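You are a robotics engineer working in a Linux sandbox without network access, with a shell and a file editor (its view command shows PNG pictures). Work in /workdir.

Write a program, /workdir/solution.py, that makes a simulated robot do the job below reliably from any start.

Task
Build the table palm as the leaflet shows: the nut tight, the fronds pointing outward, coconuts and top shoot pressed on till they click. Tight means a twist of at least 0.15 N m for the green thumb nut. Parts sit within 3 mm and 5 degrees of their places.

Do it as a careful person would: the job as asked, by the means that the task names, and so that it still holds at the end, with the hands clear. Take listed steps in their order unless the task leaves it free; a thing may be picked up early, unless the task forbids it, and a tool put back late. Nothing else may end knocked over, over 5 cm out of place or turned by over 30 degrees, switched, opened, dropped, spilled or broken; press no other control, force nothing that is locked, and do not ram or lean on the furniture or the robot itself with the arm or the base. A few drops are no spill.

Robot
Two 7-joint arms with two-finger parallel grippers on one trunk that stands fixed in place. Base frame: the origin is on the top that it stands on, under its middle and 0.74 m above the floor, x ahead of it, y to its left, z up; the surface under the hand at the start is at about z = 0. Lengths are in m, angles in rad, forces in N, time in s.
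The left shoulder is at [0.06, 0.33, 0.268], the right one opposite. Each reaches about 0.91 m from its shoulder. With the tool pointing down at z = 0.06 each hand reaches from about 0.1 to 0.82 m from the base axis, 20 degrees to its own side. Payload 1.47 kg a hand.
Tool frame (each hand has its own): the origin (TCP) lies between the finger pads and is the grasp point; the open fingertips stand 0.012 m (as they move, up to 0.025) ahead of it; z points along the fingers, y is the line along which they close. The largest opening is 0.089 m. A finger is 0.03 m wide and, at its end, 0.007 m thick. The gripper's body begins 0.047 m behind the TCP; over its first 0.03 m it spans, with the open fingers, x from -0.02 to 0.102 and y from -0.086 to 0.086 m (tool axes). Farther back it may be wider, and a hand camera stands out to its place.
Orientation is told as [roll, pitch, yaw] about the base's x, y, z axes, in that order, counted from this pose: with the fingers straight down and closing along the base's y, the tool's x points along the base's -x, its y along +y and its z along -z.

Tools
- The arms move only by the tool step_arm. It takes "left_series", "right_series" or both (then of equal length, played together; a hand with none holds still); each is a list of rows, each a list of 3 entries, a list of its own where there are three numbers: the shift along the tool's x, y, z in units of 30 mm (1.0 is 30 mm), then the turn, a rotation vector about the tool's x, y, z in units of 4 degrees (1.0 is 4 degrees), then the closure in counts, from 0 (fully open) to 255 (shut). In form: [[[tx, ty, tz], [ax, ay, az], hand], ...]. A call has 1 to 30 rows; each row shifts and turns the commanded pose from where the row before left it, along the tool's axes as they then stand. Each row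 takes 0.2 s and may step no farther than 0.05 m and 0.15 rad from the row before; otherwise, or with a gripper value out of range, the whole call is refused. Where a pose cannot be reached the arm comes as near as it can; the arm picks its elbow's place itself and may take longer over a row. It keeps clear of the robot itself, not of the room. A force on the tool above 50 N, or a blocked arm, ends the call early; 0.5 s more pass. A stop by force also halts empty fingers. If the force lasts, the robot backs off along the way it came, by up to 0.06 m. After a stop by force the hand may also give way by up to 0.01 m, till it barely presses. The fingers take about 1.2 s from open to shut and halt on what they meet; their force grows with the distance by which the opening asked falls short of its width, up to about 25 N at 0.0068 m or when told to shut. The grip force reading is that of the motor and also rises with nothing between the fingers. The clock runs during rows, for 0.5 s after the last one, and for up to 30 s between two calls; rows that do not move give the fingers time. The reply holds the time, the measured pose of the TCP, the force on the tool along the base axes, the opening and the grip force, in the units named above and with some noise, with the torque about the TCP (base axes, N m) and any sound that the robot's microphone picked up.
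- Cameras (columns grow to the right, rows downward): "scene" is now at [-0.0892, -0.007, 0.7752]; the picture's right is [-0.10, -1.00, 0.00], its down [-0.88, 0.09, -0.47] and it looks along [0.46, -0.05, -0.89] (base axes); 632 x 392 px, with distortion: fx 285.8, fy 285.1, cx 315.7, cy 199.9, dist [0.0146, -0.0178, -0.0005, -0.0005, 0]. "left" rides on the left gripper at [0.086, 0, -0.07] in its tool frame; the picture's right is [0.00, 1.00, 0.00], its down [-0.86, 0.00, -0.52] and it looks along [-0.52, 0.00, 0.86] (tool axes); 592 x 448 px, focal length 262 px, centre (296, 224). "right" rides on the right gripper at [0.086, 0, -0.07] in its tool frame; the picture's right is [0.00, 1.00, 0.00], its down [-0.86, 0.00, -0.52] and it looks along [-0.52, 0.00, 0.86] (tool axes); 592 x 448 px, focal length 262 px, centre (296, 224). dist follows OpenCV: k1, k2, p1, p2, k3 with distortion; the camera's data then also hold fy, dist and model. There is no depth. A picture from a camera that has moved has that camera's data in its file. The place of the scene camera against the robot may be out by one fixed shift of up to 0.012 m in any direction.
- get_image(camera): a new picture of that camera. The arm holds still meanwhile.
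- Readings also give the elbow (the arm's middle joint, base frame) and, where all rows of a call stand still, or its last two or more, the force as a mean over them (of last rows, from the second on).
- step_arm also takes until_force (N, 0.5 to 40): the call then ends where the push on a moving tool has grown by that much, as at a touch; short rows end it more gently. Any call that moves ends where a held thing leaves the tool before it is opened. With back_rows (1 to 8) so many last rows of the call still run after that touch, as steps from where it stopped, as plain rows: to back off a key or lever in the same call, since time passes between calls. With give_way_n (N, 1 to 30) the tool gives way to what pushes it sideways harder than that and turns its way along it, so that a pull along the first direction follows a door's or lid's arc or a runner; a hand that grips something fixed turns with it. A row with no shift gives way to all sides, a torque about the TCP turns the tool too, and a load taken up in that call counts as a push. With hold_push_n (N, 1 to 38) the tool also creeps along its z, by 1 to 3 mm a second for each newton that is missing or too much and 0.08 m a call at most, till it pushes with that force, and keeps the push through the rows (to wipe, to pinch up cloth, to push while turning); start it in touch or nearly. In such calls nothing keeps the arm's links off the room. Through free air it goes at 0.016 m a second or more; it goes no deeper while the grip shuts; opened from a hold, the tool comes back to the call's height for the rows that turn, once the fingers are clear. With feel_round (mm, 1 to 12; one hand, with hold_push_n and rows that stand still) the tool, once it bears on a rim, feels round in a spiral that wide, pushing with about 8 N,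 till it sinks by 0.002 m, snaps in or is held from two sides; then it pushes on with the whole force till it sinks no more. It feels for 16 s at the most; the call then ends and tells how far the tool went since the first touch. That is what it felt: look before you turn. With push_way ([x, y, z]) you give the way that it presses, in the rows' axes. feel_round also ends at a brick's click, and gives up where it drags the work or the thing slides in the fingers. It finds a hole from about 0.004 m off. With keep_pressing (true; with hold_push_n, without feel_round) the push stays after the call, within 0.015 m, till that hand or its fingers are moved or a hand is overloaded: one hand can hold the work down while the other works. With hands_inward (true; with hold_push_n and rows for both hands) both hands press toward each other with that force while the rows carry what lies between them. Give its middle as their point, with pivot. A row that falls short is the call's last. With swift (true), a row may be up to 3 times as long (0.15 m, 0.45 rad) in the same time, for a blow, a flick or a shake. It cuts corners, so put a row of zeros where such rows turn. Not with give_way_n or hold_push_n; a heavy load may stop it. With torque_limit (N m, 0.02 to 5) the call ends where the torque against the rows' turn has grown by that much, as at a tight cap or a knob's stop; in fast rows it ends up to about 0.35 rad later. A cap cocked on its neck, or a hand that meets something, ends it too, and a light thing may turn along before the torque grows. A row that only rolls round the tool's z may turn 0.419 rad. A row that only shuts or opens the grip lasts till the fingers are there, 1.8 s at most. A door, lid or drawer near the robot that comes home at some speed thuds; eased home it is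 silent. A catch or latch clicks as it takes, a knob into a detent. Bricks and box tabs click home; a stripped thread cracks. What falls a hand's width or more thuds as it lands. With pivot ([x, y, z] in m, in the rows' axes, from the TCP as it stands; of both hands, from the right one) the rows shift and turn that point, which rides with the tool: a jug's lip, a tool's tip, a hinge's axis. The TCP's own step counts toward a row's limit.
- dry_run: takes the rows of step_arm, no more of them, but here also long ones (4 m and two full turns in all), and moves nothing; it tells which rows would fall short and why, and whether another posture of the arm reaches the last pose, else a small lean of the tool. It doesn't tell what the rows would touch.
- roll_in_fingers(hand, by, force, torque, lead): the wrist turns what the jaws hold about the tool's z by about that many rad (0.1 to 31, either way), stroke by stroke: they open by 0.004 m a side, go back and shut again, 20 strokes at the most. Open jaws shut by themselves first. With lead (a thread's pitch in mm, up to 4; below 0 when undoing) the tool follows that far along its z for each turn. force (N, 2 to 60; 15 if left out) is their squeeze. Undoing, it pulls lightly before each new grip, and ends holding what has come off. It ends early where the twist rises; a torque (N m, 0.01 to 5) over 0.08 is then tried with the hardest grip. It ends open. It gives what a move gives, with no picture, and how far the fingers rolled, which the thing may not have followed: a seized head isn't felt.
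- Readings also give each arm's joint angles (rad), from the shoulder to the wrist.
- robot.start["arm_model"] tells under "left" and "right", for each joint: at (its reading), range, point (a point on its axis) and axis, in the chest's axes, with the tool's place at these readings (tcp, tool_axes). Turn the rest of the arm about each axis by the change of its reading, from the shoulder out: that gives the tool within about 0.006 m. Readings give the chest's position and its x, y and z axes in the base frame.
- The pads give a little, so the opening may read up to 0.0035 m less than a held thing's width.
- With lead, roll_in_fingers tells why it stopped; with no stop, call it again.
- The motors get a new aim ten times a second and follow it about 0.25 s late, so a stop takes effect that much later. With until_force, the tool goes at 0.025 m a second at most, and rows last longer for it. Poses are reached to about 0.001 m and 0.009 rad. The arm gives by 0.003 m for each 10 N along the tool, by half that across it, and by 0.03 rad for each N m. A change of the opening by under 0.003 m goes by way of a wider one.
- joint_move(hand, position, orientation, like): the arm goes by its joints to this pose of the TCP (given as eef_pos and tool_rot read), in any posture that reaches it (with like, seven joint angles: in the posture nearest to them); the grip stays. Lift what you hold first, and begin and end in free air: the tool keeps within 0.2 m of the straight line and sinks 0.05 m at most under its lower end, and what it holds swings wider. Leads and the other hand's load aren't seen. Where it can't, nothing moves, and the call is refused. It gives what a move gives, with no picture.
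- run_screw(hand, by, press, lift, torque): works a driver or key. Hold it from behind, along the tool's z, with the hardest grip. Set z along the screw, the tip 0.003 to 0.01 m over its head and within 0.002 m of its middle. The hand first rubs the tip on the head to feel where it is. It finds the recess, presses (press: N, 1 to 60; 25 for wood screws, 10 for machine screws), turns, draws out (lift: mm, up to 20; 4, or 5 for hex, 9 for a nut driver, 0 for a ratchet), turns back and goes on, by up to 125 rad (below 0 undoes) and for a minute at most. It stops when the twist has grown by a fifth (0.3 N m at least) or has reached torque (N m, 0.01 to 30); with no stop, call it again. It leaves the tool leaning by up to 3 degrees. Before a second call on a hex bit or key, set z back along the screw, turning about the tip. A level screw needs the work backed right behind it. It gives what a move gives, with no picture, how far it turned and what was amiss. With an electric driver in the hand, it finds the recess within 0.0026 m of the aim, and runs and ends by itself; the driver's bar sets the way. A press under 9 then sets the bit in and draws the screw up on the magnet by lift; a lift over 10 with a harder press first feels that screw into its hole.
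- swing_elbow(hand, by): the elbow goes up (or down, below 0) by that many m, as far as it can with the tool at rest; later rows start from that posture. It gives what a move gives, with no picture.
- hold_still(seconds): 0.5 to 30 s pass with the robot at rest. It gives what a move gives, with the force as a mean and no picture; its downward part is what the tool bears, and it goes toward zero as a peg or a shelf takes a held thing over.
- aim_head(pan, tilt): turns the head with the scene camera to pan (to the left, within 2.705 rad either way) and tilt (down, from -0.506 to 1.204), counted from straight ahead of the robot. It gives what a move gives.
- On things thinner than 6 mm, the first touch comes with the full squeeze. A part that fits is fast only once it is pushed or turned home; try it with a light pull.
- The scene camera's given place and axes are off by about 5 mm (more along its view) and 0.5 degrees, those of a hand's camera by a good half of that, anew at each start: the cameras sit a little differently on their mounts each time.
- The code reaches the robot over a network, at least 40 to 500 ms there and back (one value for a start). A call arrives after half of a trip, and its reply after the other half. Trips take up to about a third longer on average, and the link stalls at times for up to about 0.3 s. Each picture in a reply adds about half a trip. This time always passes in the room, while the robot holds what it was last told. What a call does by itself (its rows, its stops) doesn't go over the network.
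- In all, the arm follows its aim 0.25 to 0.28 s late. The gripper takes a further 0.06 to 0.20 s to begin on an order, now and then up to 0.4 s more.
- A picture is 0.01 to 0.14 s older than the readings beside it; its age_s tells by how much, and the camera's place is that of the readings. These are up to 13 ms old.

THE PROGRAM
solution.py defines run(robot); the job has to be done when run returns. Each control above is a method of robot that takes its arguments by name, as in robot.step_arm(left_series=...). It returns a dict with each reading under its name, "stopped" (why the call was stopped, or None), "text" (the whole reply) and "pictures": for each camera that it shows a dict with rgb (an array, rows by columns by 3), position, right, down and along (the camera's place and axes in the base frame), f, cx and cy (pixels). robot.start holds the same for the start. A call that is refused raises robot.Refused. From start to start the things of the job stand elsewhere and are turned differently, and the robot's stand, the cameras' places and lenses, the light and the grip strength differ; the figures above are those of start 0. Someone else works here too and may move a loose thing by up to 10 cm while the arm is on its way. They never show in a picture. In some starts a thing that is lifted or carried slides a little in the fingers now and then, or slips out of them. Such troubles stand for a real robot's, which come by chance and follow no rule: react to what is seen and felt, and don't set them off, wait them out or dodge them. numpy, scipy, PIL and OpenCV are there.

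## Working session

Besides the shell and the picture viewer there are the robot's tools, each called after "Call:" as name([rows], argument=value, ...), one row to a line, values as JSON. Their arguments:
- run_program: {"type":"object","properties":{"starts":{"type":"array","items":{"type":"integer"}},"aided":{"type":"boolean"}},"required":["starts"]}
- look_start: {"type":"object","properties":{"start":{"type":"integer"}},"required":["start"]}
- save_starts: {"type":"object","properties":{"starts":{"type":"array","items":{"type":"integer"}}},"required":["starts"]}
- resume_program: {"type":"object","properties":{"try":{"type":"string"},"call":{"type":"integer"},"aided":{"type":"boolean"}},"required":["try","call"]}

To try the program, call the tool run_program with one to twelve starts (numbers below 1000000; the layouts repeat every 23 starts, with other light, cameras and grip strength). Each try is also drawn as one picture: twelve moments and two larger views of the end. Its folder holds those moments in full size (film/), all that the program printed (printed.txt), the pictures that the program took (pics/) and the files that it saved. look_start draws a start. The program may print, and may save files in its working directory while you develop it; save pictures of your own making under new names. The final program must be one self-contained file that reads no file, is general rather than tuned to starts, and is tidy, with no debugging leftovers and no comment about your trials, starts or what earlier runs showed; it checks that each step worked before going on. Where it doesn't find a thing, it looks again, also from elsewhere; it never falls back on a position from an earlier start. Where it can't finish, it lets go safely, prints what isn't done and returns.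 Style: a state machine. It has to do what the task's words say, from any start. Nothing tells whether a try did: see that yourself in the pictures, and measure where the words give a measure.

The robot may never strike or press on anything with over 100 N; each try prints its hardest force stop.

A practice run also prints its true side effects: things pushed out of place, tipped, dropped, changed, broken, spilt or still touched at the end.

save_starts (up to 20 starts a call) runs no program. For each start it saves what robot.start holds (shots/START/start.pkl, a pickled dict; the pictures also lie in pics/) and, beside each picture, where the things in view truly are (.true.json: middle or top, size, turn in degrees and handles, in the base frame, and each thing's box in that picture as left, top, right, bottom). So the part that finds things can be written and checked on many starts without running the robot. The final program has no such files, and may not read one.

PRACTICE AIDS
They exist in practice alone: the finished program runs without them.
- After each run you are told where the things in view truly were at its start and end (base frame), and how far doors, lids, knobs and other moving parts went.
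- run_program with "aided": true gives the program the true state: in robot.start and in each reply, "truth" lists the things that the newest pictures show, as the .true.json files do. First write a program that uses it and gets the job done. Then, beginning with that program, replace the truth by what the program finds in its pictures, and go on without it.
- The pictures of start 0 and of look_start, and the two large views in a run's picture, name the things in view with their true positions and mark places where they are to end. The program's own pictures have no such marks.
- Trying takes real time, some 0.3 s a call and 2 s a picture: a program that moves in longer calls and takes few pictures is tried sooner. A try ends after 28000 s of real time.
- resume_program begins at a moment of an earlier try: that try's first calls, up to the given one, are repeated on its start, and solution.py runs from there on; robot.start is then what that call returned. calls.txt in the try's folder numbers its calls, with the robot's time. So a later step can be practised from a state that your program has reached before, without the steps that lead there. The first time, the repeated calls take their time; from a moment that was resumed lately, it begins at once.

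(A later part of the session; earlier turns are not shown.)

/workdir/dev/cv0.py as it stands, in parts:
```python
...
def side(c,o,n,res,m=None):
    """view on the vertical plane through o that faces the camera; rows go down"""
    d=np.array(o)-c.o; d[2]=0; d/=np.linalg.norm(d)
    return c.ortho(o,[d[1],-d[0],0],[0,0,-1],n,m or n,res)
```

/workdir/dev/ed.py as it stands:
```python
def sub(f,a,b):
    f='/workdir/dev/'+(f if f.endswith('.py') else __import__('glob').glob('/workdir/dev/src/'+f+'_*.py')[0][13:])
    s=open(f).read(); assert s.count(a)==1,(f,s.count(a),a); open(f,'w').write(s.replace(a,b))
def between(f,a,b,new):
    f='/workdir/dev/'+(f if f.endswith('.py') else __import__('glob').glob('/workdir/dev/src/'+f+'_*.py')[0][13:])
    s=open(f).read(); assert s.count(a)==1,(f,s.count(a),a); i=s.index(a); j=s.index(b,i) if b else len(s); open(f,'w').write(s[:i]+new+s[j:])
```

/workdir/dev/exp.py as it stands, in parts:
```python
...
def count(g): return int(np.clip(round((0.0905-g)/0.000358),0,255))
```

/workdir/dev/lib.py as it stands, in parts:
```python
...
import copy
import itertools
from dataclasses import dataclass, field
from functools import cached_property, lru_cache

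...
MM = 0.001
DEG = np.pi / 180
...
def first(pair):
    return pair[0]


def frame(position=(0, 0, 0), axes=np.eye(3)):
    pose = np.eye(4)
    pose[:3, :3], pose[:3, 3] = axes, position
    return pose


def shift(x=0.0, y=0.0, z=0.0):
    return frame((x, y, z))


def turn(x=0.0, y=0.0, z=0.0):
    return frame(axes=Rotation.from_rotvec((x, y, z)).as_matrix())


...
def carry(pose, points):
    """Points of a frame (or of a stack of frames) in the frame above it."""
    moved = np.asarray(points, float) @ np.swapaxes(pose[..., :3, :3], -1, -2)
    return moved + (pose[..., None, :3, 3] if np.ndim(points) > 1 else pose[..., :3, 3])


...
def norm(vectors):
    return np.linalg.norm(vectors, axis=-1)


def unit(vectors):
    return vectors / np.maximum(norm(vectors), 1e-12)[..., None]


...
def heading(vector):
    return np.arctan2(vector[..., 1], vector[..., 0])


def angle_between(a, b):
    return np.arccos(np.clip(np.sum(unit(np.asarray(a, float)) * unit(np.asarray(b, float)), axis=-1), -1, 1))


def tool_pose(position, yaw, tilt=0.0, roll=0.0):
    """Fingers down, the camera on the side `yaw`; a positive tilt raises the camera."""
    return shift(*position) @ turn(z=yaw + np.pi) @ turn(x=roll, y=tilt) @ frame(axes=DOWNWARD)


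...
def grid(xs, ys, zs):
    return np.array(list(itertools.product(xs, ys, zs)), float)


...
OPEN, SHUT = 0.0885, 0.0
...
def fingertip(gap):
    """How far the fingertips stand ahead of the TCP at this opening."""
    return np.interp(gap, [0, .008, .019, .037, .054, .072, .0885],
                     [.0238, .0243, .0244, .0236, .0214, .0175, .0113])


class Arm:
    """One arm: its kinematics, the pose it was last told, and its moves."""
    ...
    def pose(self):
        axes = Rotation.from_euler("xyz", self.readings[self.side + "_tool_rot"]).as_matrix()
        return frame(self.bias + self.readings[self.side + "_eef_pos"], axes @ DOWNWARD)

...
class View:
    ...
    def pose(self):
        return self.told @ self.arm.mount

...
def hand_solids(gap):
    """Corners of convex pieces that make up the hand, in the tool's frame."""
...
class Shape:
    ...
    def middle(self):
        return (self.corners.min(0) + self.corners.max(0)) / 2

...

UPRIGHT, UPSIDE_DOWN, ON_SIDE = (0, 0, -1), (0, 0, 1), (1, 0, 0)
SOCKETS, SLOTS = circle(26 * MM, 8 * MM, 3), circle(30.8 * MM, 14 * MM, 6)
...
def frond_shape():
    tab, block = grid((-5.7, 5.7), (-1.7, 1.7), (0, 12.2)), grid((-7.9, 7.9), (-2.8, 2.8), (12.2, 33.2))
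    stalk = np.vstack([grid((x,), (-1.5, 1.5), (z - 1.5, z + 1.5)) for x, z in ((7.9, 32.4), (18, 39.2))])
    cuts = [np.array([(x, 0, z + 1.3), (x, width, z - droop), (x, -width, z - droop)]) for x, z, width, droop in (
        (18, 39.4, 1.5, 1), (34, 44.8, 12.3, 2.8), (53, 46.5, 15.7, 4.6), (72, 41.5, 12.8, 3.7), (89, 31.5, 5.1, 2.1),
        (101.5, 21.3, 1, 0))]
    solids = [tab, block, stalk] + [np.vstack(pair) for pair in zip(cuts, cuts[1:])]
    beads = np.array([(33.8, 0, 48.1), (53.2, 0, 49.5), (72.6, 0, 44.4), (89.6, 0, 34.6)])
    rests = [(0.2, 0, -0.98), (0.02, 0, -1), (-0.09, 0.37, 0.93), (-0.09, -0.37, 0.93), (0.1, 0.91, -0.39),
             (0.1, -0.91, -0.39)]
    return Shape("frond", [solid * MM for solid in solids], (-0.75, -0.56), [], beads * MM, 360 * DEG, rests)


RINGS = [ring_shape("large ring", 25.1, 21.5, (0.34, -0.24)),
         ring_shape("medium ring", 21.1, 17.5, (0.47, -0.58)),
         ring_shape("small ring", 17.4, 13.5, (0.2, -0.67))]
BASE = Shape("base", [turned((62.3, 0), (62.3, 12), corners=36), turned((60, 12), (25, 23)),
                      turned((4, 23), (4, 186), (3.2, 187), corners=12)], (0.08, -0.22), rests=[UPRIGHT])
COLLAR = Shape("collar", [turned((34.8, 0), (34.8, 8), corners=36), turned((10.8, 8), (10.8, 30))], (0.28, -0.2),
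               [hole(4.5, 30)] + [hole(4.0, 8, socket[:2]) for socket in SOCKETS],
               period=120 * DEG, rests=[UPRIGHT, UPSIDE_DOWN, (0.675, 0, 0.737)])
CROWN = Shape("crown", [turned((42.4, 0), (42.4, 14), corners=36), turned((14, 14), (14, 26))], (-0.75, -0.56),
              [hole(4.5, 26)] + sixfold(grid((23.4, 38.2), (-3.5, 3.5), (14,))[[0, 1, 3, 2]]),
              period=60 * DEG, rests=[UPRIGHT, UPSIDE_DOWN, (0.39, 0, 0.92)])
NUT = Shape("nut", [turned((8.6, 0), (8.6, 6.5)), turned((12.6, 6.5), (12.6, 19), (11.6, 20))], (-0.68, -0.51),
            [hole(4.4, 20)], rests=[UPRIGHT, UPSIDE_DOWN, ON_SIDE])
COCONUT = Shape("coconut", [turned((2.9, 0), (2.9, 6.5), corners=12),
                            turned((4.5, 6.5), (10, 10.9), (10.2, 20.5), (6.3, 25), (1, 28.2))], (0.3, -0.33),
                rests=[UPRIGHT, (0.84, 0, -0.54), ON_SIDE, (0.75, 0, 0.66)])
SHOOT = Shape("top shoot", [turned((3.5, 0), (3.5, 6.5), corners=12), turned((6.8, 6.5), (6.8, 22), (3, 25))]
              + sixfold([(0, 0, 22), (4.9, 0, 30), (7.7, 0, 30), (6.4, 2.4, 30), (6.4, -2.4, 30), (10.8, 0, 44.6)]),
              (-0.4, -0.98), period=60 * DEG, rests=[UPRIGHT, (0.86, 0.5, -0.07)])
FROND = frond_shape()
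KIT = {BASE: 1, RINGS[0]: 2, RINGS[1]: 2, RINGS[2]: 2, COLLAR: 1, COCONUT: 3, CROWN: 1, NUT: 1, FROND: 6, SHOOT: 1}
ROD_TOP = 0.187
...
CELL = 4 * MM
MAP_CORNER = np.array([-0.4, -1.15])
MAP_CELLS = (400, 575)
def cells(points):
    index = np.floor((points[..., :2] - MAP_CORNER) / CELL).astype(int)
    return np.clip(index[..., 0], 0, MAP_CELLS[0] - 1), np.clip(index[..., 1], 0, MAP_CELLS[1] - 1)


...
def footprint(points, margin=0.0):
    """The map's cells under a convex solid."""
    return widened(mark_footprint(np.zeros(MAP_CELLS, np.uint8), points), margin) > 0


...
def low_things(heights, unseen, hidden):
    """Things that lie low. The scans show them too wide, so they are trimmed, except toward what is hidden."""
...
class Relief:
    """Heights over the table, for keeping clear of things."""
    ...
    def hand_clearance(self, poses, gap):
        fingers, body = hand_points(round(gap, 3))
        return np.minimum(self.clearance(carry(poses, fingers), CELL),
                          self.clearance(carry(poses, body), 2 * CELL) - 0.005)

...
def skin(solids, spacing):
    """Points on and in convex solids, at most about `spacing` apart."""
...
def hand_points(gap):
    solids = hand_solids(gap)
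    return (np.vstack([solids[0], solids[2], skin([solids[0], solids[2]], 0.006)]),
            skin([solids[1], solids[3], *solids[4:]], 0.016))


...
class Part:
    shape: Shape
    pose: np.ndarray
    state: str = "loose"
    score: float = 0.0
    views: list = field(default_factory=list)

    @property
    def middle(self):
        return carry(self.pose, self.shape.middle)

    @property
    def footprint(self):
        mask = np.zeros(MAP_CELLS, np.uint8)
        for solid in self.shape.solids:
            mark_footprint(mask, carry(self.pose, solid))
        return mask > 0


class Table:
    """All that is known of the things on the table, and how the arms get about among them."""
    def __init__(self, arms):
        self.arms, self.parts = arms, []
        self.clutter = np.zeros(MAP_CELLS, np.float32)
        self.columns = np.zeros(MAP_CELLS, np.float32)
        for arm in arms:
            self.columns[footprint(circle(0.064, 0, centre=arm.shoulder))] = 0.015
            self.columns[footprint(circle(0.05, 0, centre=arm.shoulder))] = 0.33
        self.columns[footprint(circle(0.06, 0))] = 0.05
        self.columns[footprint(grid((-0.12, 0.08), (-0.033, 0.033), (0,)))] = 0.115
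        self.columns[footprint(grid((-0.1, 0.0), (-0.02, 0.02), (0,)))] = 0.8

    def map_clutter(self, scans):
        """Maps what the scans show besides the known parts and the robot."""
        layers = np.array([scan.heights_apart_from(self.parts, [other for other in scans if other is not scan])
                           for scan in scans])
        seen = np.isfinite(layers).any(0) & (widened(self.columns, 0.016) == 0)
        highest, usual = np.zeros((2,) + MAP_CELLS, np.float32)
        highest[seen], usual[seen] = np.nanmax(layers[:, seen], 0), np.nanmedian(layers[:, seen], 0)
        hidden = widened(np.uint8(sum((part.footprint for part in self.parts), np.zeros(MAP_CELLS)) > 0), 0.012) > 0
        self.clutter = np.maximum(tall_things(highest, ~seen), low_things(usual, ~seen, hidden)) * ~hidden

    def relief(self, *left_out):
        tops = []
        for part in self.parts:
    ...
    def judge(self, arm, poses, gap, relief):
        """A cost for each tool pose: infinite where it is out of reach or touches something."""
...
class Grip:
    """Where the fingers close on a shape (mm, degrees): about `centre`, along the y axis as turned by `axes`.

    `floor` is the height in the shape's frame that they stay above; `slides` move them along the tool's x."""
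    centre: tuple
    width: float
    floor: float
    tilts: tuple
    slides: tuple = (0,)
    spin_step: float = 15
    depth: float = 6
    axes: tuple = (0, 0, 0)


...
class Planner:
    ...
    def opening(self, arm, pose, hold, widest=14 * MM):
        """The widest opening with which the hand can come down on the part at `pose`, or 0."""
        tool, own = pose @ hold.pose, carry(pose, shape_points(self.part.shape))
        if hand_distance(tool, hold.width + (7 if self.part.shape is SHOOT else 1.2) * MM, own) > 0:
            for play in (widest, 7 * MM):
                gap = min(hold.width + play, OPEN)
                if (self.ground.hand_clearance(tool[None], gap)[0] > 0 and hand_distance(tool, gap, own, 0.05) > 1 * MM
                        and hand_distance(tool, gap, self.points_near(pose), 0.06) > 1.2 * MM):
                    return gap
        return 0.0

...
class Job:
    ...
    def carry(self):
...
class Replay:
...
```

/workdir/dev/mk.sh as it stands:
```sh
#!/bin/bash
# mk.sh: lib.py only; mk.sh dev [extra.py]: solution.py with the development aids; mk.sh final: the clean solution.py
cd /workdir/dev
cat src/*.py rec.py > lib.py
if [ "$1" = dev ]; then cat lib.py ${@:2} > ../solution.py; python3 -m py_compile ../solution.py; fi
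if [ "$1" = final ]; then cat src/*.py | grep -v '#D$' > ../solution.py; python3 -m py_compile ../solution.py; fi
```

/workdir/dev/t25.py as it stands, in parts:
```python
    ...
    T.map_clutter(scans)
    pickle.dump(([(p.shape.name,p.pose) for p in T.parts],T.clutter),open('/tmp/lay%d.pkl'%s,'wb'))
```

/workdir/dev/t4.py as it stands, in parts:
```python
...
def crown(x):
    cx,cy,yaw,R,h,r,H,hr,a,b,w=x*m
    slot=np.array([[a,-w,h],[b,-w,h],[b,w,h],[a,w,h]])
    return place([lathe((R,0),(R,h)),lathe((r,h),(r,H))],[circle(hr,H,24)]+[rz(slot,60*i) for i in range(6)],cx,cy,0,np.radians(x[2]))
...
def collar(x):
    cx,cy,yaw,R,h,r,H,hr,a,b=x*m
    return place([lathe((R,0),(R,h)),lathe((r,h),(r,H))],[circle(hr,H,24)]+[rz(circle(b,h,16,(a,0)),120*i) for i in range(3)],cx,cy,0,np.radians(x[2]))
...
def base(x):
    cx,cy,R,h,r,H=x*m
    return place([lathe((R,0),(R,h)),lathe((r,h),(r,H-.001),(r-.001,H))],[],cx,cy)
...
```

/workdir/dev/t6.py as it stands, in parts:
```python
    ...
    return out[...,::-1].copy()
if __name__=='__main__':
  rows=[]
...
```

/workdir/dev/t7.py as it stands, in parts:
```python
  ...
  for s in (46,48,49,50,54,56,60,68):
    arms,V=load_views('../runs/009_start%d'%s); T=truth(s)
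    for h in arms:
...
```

```bash
cd /workdir/dev && cp -r src src_v1 && cat > src/j_plan.py <<'E'

# ---------------------------------------------------------------- ways to hold a part

@dataclass(eq=False)
class Grip:
    """Where the fingers close on a shape (mm, degrees): about `centre`, along the y axis as turned by `axes`.

    The fingertips go `depth` past the centre but stay above `floor`; `slides` move them along the tool's x."""
    centre: tuple
    width: float
    floor: float
    tilts: tuple
    slides: tuple = (0,)
    spin_step: float = 15
    depth: float = 6
    mounts: bool = True
    cost: float = 0.0
    axes: np.ndarray = field(default_factory=turn)


def carrying(centre, width, spin_step=30, slides=(0,), **more):
    """A grip from any side that serves to move or turn a part, but not to mount it."""
    return Grip(centre, width, 1.8, tuple(range(-180, 180, 15)), slides, spin_step, mounts=False, **more)


LEANING = tuple(range(-30, 61, 10))
GRIPS = {
    **{ring: [Grip((0, 0, 11.4), width, 1.8, (-27, -31, -35, -37, 54), (-9, 3, 6), 30), carrying((0, 0, 11.4), width)]
       for ring, width in zip(RINGS, (50.2, 42.2, 34.8))},
    COLLAR: [Grip((0, 0, 20), 21.6, 11, (0, -12, 12, -24, 24, -34, 45), (-7, 0, 7), depth=8),
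             carrying((0, 0, 20), 21.6), carrying((0, 0, 4), 69.6, depth=4)],
    CROWN: [Grip((0, 0, 21), 28, 15.8, (0, -10, 10, -22, 22, -34, 34), (-9, -4, 0, 4, 9)),
            carrying((0, 0, 7), 84.8, cost=2)],
    NUT: [Grip((0, 0, 13), 25.2, 3, (0,), depth=7), carrying((0, 0, 13), 25.2, depth=4)],
    COCONUT: [Grip((0, 0, 16), 20.4, 9.5, LEANING, (-7, 0, 7)), carrying((0, 0, 16), 20.4, 15)],
    SHOOT: [Grip((0, 0, 14), 13.6, 9, LEANING, (-7, 0, 7)), carrying((0, 0, 14), 13.6, 15)],
    FROND: [Grip((-1, 0, 31), 5.8, 0, (-32, 32), (-10, 10), 180, 3),
            Grip((0, 0, 23), 9.2, 14.5, (-10, 0, 10), (0,), 180, 7, cost=2),
            carrying((0, 0, 16), 5.8, 180, (-9, 0, 9), depth=5),
            carrying((53, 0, 44.2), 8, 180, axes=turn(y=5 * DEG) @ turn(x=-90 * DEG), cost=0.3),
            carrying((53, 0, 42), 31.4, 180, cost=1.5)]}
UNSEEN_BULK = {FROND: [np.vstack([grid((x,), (-width, width), heights) for x, width, heights in (
    (0, 0.1, (28, 31)), (10, 2.9, (31, 33.5)), (18, 5.3, (34, 38)), (34, 10.2, (40, 43)))]) * MM]}


@dataclass(eq=False)
class Hold:
    """A pose of the tool in a part's frame. Holds of one family differ only by the part's symmetry."""
    grip: Grip
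    pose: np.ndarray
    cost: float
    family: tuple
    opening: float = 0.0
    misread: np.ndarray = None

    @property
    def width(self):
        return self.grip.width * MM


def holds(grip, lying=None):
    """The ways to apply a grip, the fingertips as deep as its floor and the table under a part `lying` so allow."""
    found, width = [], grip.width * MM
    corners = grid((-0.0155, 0.0155), (-width / 2 - 0.007, width / 2 + 0.007), (0,))
    origin = shift(*np.multiply(grip.centre, MM)) @ grip.axes
    for spun, tilt in itertools.product(np.arange(0, 360, grip.spin_step), grip.tilts):
        centred = origin @ tool_pose((0, 0, 0), spun * DEG, tilt * DEG)
        limits, awkward = [(centred, grip.floor * MM)] if centred[2, 2] < -0.3 else [], 0.0
        if lying is not None:
            world = lying @ centred
            if world[2, 2] > -0.4 or abs(world[2, 1]) > 0.45:
                continue
            limits.append((world, 1.8 * MM))
            awkward = 1.2 * (1 + world[2, 2]) + 3 * abs(world[2, 1])
        for slide in grip.slides:
            ends = corners - (slide * MM, 0, 0)
            depth = min([grip.depth * MM] + [(carry(pose, ends)[:, 2].min() - floor) / -pose[2, 2] for pose, floor in limits])
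            if depth > 1.4 * MM:
                cost = grip.cost + 0.25 * (grip.depth - depth / MM) + 0.03 * abs(slide) + awkward
                family = (grip.centre, grip.mounts, tilt, slide, spun if grip.spin_step == 180 else 0)
                found.append(Hold(grip, centred @ shift(-slide * MM, 0, depth - fingertip(width)), cost, family))
    return found


@lru_cache(maxsize=None)
def shape_points(shape):
    return skin(shape.solids + UNSEEN_BULK.get(shape, []), 2.5 * MM)


def points_of(parts):
    return np.vstack([np.zeros((0, 3))] + [carry(part.pose, shape_points(part.shape)) for part in parts])


def hand_distance(tool, gap, points, way=(0, 0, 0), enough=5 * MM):
    """About how near the hand comes to these points, at this pose and while it moves straight from it by `way`."""
    local = np.float32(tool[:3, :3].T) @ np.float32(points - tool[:3, 3]).T
    nearest = enough
    for solid in hand_solids(round(gap, 4)):
        swept = np.vstack([solid, solid + way @ tool[:3, :3]])
        near = local
        for axis, low, high in zip(range(3), swept.min(0) - enough, swept.max(0) + enough):
            near = near[:, (near[axis] > low) & (near[axis] < high)]
        if near.size:
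            faces = ConvexHull(swept).equations
            nearest = min(nearest, (faces[:, :3] @ near + faces[:, 3:]).max(0).min())
        if nearest < 0:
            break
    return nearest


def fits(shape, hold):
    """Whether the fingers reach the gripped faces without meeting the rest of the part."""
    return hand_distance(hold.pose, hold.width + (7 if shape is SHOOT else 1.2) * MM, shape_points(shape)) > 0


def hands_agree(giving, taking):
    """Whether two hands can hold a part together, and each draw straight back from it."""
    if angle_between(giving.pose[:3, 2], taking.pose[:3, 2]) < 55 * DEG:
        return False
    for moving, resting in ((taking, giving), (giving, taking)):
        points = carry(resting.pose, np.vstack(hand_points(round(resting.width, 3))))
        for gap in (moving.width, min(moving.width + WIDE, OPEN)):
            if hand_distance(moving.pose, gap, points, -STAND_OFF * moving.pose[:3, 2]) < 3.5 * MM:
                return False
    return True


# ---------------------------------------------------------------- planning a part's way to its seat

WIDE, NARROW, STAND_OFF = 14 * MM, 7 * MM, 40 * MM
UP = np.array([0, 0, 1.0])


@dataclass(eq=False)
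class Step:
    """Take, put down, hand over or mount: by which arm and hold, and where the part is then."""
    kind: str
    cost: float
    arm: Arm
    hold: Hold
    pose: np.ndarray


def cheapest(steps):
    return min(filter(None, steps), key=lambda step: step.cost, default=None)


class Planner:
    """Finds the next step that brings a part to one of its seats, with a given number of changes of hold."""

    def __init__(self, table, part, seats):
        self.table, self.part, self.shape, self.seats = table, part, part.shape, seats
        self.others = [other for other in table.parts if other is not part]
        self.built = [other for other in self.others if other.state == "built"]
        self.ground = Relief(table.clutter, table.columns)
        self.loose, self.all = table.relief(part, *self.built), table.relief(part)
        self.known = {}

    def remembered(self, key, work, *arguments):
        if key not in self.known:
            self.known[key] = work(*arguments)
        return self.known[key]

    def opening(self, pose, hold):
        """The widest opening with which the hand can come down on the part at `pose`, or 0."""
        tool, own = pose @ hold.pose, carry(pose, shape_points(self.shape))
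        near = self.remembered(pose.tobytes(), points_of,
                               (other for other in self.others if norm(other.middle[:2] - pose[:2, 3]) < 0.25))
        if fits(self.shape, hold):
            for play in (WIDE, NARROW):
                gap = min(hold.width + play, OPEN)
                if (self.ground.hand_clearance(tool[None], gap)[0] > 0
                        and hand_distance(tool, gap, own, 0.05 * UP) > 1 * MM
                        and hand_distance(tool, gap, near, 0.06 * UP) > 1.2 * MM):
                    return gap
        return 0.0

    def takes(self, pose, mounting_only):
        """Yields the ways to take the part at `pose`: the best of each family and arm, best first."""
        options = []
        for arm, grip in itertools.product(self.table.arms, GRIPS[self.shape]):
            applied = holds(grip, pose) if grip.mounts or not mounting_only else []
            if applied:
                tools = pose @ np.array([hold.pose for hold in applied])
                costs = self.table.judge(arm, tools, applied[0].width + NARROW, self.ground)
                options += [Step("take", cost + hold.cost + self.part.failures[arm.side, hold.family], arm, hold, pose)
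                            for cost, hold in zip(costs, applied) if np.isfinite(cost)]
        served = set()
        for step in sorted(options, key=lambda option: option.cost):
            if (step.arm, step.hold.family) not in served:
                step.hold.opening = self.opening(pose, step.hold)
                if step.hold.opening:
                    served.add((step.arm, step.hold.family))
                    step.cost += 0.8 * (step.hold.opening < step.hold.width + WIDE)
                    yield step

    def take(self, pose, changes):
        best, successes = None, 0
        for step in self.takes(pose, not changes):
            if best and (step.cost > best.cost or successes > (2 if changes else 12)):
                break
            onward = self.remembered((step.arm, step.hold.family, changes), self.onward, step.arm, step.hold, changes)
            if onward:
                step.cost += onward.cost
                best, successes = cheapest([best, step]), successes + 1
        return best

    def onward(self, arm, hold, changes):
        if not changes:
            return self.mount(arm, hold) if hold.grip.mounts else None
        return cheapest([self.put_down(arm, hold, changes), self.hand_over(arm, hold, changes)])

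    def mount(self, arm, hold, seats=None):
        seats = self.seats if seats is None else seats
        tools = seats @ hold.pose
        costs = self.table.judge(arm, tools, hold.width + NARROW, self.loose)
        costs += self.table.judge(arm, shift(z=ROD_TOP + 0.02 - min(seats[0][2, 3], 0.17)) @ tools, hold.width, self.loose)
        costs = costs / 2 + 1.5 * (1 + tools[:, 2, 2])
        points = self.remembered("built", points_of, self.built)
        for index in np.argsort(costs)[:np.isfinite(costs).sum()]:
            room = hand_distance(tools[index], hold.width, points, 0.03 * UP)
            if room > 0:
                room = min(room, hand_distance(tools[index], hold.width + NARROW, points, 0.03 * UP))
            if room > (1.4 * MM if hold.misread is None else 0.2 * MM):
                return Step("mount", costs[index] + 0.4 * max(4 - room / MM, 0), arm, hold, seats[index])
        return None

    def free_spots(self):
        """Clear places on the table, those near the palm first."""
        blocked = (np.maximum(self.all.heights, self.all.columns) > 0) | ~self.table.top
        room = ndimage.distance_transform_edt(~blocked) * CELL - self.shape.radius
        spots = MAP_CORNER + (np.argwhere(room[::5, ::5] > 0.012) * 5 + 0.5) * CELL
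        costs = 2 * norm(spots - self.seats[0][:2, 3]) + 30 * np.maximum(0.06 - room[cells(spots)], 0)
        chosen = []
        for spot in spots[np.argsort(costs)]:
            if len(chosen) < 6 and all(norm(spot - other) > 0.1 for other in chosen):
                chosen.append(spot)
        return chosen

    def put_down(self, arm, hold, changes=0):
        """Where to put the part down so that it can be taken better; with no `changes`, just anywhere."""
        hand = carry(hold.pose, np.vstack(hand_solids(round(hold.width + NARROW, 4))))
        symmetry = self.shape.period or 15 * DEG
        for number, rest in enumerate(self.shape.rests):
            downs = [carry(turn(z=angle), unit(np.array(rest, float))) for angle in np.arange(0, 6.28, symmetry)]
            down = max(downs, key=lambda down: down @ hold.pose[:3, 2] - 3 * abs(down @ hold.pose[:3, 1]))
            lie = self.shape.resting(down)
            if (rest is IN_RACK or down @ hold.pose[:3, 2] < 0.4 or abs(down @ hold.pose[:3, 1]) > 0.45
                    or carry(lie, hand)[:, 2].min() < 0.8 * MM):
                continue
            for order, spot in enumerate(self.remembered("spots", self.free_spots)):
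                poses = np.array([shift(*spot) @ turn(z=yaw * DEG) @ lie for yaw in range(0, 360, 20)])
                costs = self.table.judge(arm, poses @ hold.pose, hold.width + NARROW, self.all) + 0.2 * order
                for index in np.argsort(costs)[:min(3, np.isfinite(costs).sum())]:
                    again = not changes or self.remembered((number, order, arm, index // 6, changes), self.take,
                                                           poses[index], changes - 1)
                    if again:
                        return Step("put down", costs[index] + 1 + (changes and again.cost), arm, hold, poses[index])
                if np.isfinite(costs).any():
                    break
        return None

    def hand_over(self, arm, hold, changes):
        if self.shape in (COCONUT, SHOOT):
            return None
        other, steps = self.table.other(arm), []
        for taking in self.remembered("in the air", self.holds_in_the_air):
            if len(steps) < 3 and (taking.grip.mounts or changes > 1) and hands_agree(hold, taking):
                onward = self.remembered((other, taking.family, changes - 1), self.onward, other, taking, changes - 1)
                meeting = onward and self.meeting(arm, hold, taking)
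                if meeting:
                    meeting.cost += 1 + taking.cost + onward.cost + self.part.failures[other.side, taking.family]
                    steps.append(meeting)
        return cheapest(steps)

    def holds_in_the_air(self):
        found = []
        for hold in sorted((hold for grip in GRIPS[self.shape] for hold in holds(grip)), key=lambda hold: hold.cost):
            hold.opening = min(hold.width + WIDE, OPEN)
            if fits(self.shape, hold) and hand_distance(hold.pose, hold.opening, shape_points(self.shape),
                                                        -STAND_OFF * hold.pose[:3, 2]) > 1.5 * MM:
                found.append(hold)
        return found

    def meeting(self, arm, giving, taking):
        """Where in the air one arm best holds the part for the other."""
        other, one, two = self.table.other(arm), giving.pose[:3, 2], taking.pose[:3, 2]
        across = unit(one - two)
        between = unit(one + two) if norm(one + two) > 0.1 else unit(np.cross(across, giving.pose[:3, 1] + 0.01))
        level = frame(axes=Rotation.align_vectors([(0, -arm.outward, 0), (0, 0, -1)], [across, between])[0].as_matrix())
        poses = np.array([shift(*place) @ turn(z=yaw * DEG) @ turn(x=lean * DEG) @ turn(y=swing * DEG) @ level
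                          @ shift(*-self.shape.middle)
                          for place in ((0.3, 0, 0.25), (0.42, 0, 0.25), (0.3, 0, 0.36), (0.42, 0, 0.36))
                          for yaw in (-30, 0, 30) for lean in (-20, 0, 20) for swing in range(-90, 91, 30)])
        costs = np.zeros(len(poses))
        for hand, tool in ((arm, giving.pose), (other, taking.pose), (other, taking.pose @ shift(z=-STAND_OFF))):
            left = np.isfinite(costs)
            if not left.any():
                return None
            tools = poses[left] @ tool
            costs[left] += self.table.judge(hand, tools, OPEN, self.all) / 2 + 2 * np.maximum(tools[:, 2, 2] + 0.4, 0)
            costs[left] += np.where(self.all.hand_clearance(tools, OPEN) < 0.04, np.inf, 0)
        best = costs.argmin()
        return Step("hand over", costs[best], other, taking, poses[best]) if np.isfinite(costs[best]) else None
E
python3 - <<'E'
from ed import *
sub('a','import itertools\n','import itertools\nfrom collections import Counter\n')
sub('f',"rests = [(0.2, 0, -0.98), (0.02, 0, -1), ","rests = [(0.2, 0, -0.98), IN_RACK, ")
sub('f',"UPRIGHT, UPSIDE_DOWN, ON_SIDE = (0, 0, -1), (0, 0, 1), (1, 0, 0)","UPRIGHT, UPSIDE_DOWN, ON_SIDE, IN_RACK = (0, 0, -1), (0, 0, 1), (1, 0, 0), (0.02, 0, -1)")
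sub('h',"    views: list = field(default_factory=list)\n","    views: list = field(default_factory=list)\n    failures: Counter = field(default_factory=Counter)\n")
sub('h',"    def map_clutter(self, scans):","    def other(self, arm):\n        return self.arms[arm is self.arms[0]]\n\n    def map_clutter(self, scans):")
sub('h',"        self.columns = np.zeros(MAP_CELLS, np.float32)\n","        self.columns = np.zeros(MAP_CELLS, np.float32)\n        self.top = np.zeros(MAP_CELLS, bool)\n")
sub('h',"low_things(usual, ~seen, hidden)) * ~hidden\n","low_things(usual, ~seen, hidden)) * ~hidden\n        if self.parts:\n            self.top |= footprint(np.array([part.middle for part in self.parts]), 0.04)\n")
E
cat > t26.py <<'E'
from lib import *
SH={k.name:k for k in KIT}
def load(s):
    rb=Replay('../runs/009_start%d'%s); T=Table([Arm(rb,h) for h in ('left','right')])
    P,T.clutter=pickle.load(open('/tmp/lay%d.pkl'%s,'rb')); T.parts=[Part(SH[n],p) for n,p in P]; T.top=footprint(np.array([p.middle for p in T.parts]),.04); return T
def nm(q): return '%s:%s%.1f %s%d/%d'%(q.kind[0],q.arm.side[0],q.cost,'abcde'[GRIPS[shape].index(q.hold.grip)],*q.hold.family[2:4])
if __name__=='__main__':
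  for s in map(int,sys.argv[1:]):
    T=load(s); base=[p for p in T.parts if p.shape is BASE][0]; base.state='built'; B=shift(*base.pose[:2,3]); out=[]; t=time.time()
    yaws=np.array([turn(z=a*DEG) for a in range(0,360,15)]); z=.024; used=[]
    for shape in [RINGS[0]]*2+[RINGS[1]]*2+[RINGS[2]]*2+[COLLAR]+[COCONUT]*3+[CROWN,NUT]+[FROND]*6+[SHOOT]:
        if shape is COCONUT: seats=[collar@shift(*k)@shift(z=-.0065)@y for k in SOCKETS for y in yaws]
        elif shape is FROND: seats=[crown@turn(z=heading(k))@shift(.0308,0,.014-.0122) for k in SLOTS]
        else: seats=B@shift(z=z-.0065*(shape is SHOOT))@yaws
        seats=np.array([q for q in seats if all(norm(q[:3,3]-u)>.005 for u in used)])
        loose=[p for p in T.parts if p.shape is shape and p.state=='loose']; t1=time.time()
        for ch in range(4):
            plans=[(q,p) for p in loose for q in [Planner(T,p,seats).take(p.pose,ch)] if q]
            if plans: break
        if plans:
            q,p=min(plans,key=lambda x:x[0].cost); txt=[nm(q)]; tl=angle_between(p.pose[:3,2],UP)/DEG
            for c in range(ch,-1,-1):
                q=Planner(T,p,seats).onward(q.arm,q.hold,c)
                if q is None: txt.append('LOST'); break
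                if q.kind=='put down':
                    txt.append(nm(q)); p.pose=q.pose; q=Planner(T,p,seats).take(p.pose,c-1)
                    if q is None: txt.append('LOST'); break
                if c: txt.append(nm(q))
            seat=q.pose if q else seats[0]
            if ch or shape is FROND or txt[0].count('.') and float(txt[0][3:6].rstrip('.'))>2.4: out.append('%s %s'%(shape.name[:2],' '.join(txt))+(' t%d %.0fs'%(tl,time.time()-t1) if ch else ''))
        else: p=loose[0]; seat=seats[0]; out.append('%s NONE %s t%d %.0fs'%(shape.name.upper(),(p.middle[:2]*1000).round(),angle_between(p.pose[:3,2],(0,0,1))/DEG,time.time()-t1))
        p.pose=seat; p.state='built'; used.append(seat[:3,3])
        if shape is COLLAR: collar=seat
        if shape is CROWN: crown=seat
        z+={COLLAR:.03,CROWN:.026,NUT:.02,COCONUT:0,FROND:0}.get(shape,.016)
    print(s,'%.0fs'%(time.time()-t),' | '.join(out),flush=True)
E
./mk.sh; export OMP_NUM_THREADS=1 OPENBLAS_NUM_THREADS=1; (timeout 550 python3 t26.py 46 48 49 50 > /tmp/o1 2>&1 & timeout 550 python3 t26.py 54 56 60 68 > /tmp/o2 2>&1; wait); cat /tmp/o1 /tmp/o2
```

```text
46 8s fr t:l1.2 a-32/10 | fr t:r1.3 a-32/10 | fr t:l2.3 a-32/10 | fr t:r2.7 b0/0 | fr t:r2.9 b0/0 | FROND NONE [110. 132.] t156 0s
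48 7s fr t:l1.2 a-32/10 | fr t:l1.4 a32/-10 | fr t:l1.6 a-32/10 | fr t:l1.7 a-32/10 | fr t:l2.0 a32/-10 | fr t:l6.6 c75/-9 p:l4.0 c75/-9 t:l1.4 a-32/10 t11 1s
49 7s fr t:l1.2 a-32/10 | fr t:l1.6 a32/-10 | fr t:l1.9 a32/-10 | fr t:l2.8 a-32/10 | fr t:l3.1 b0/0 | FROND NONE [357. 617.] t67 0s
50 8s fr t:l1.3 a-32/10 | fr t:l1.5 a-32/10 | fr t:l1.5 a32/-10 | fr t:l3.0 b0/0 | fr t:l4.5 b-10/0 | fr t:l3.2 a-32/10 p:l2.4 a-32/10 t:r1.4 a32/-10 t12 1s
54 12s co t:l9.0 b135/0 p:l9.0 b135/0 t:r8.0 b-105/0 p:r6.3 b-105/0 t:l5.2 b75/0 p:l4.6 b75/0 t:r3.6 a-10/-7 t131 5s | cr t:r2.7 a-34/9 | fr t:r1.2 a-32/10 | fr t:r1.3 a-32/10 | fr t:r1.4 a-32/10 | fr t:l1.4 a-32/10 | fr t:r2.5 a-32/10 | fr t:r2.9 b0/0
56 10s fr t:r1.3 a32/-10 | fr t:l1.3 a32/-10 | fr t:l1.3 a-32/10 | fr t:l3.0 b0/0 | fr t:l2.9 c-45/0 p:l2.2 c-45/0 t:l1.2 a-32/10 t11 1s | FROND NONE [838. 387.] t12 0s | TOP SHOOT NONE [338.  66.] t85 2s
60 7s fr t:l1.3 a-32/10 | fr t:r1.3 a-32/10 | fr t:l1.3 a-32/10 | fr t:l1.4 a-32/10 | fr t:l1.9 a-32/10 | FROND NONE [338. 379.] t67 0s
68 9s fr t:r1.2 a-32/10 | fr t:l1.3 a-32/10 | fr t:l1.3 a-32/10 | fr t:l1.5 a-32/10 | fr t:r4.2 b10/0 | FROND NONE [444. 289.] t156 0s | to t:l2.5 b-30/0 p:l2.0 b-30/0 t:l1.0 a0/0 t0 2s
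```

```bash
cd /workdir/dev; ls; wc -l src/*.py rec.py; cat mk.sh; cat ed.py; nproc; free -m
```

```text
base.py
beads.npy
corr.txt
corr0r.npy
corr0r2.npy
cv0.py
dbg.py
e1.py
e2.py
e3.py
e4.py
e5.py
e6.py
e7.py
e8.py
e9.py
ecommon.py
ed.py
edge0.py
exp.py
lib.py
mk.sh
mont.py
rec.py
resume.txt
show.py
src
src_v1
t1.py
t10.py
t11.py
t12.py
t13.py
t14.py
t15.py
t16.py
t17.py
t18.py
t19.py
t2.py
t20.py
t21.py
t22.py
t23.py
t24.py
t25.py
t26.py
t27.py
t28.py
t29.py
t3.py
t4.py
t5.py
t6.py
t7.py
t8.py
t9.py
  117 src/a_geometry.py
  183 src/b_arm.py
  185 src/c_view.py
   72 src/d_hand.py
  199 src/e_fit.py
   62 src/f_parts.py
  146 src/g_terrain.py
  175 src/h_table.py
  135 src/i_find.py
  304 src/j_plan.py
  249 src/m_job.py
  126 rec.py
 1953 total
#!/bin/bash
# mk.sh: lib.py only; mk.sh dev [extra.py]: solution.py with the development aids; mk.sh final: the clean solution.py
cd /workdir/dev
cat src/*.py rec.py > lib.py
if [ "$1" = dev ]; then cat lib.py ${@:2} > ../solution.py; python3 -m py_compile ../solution.py; fi
if [ "$1" = final ]; then cat src/*.py | grep -v '#D$' > ../solution.py; python3 -m py_compile ../solution.py; fi
def sub(f,a,b):
    f='/workdir/dev/'+(f if f.endswith('.py') else __import__('glob').glob('/workdir/dev/src/'+f+'_*.py')[0][13:])
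    s=open(f).read(); assert s.count(a)==1,(f,s.count(a),a); open(f,'w').write(s.replace(a,b))
def between(f,a,b,new):
    f='/workdir/dev/'+(f if f.endswith('.py') else __import__('glob').glob('/workdir/dev/src/'+f+'_*.py')[0][13:])
    s=open(f).read(); assert s.count(a)==1,(f,s.count(a),a); i=s.index(a); j=s.index(b,i) if b else len(s); open(f,'w').write(s[:i]+new+s[j:])
2
               total        used        free      shared  buff/cache   available
Mem:            3984         342        3489          13         372        3642
Swap:              0           0           0
```

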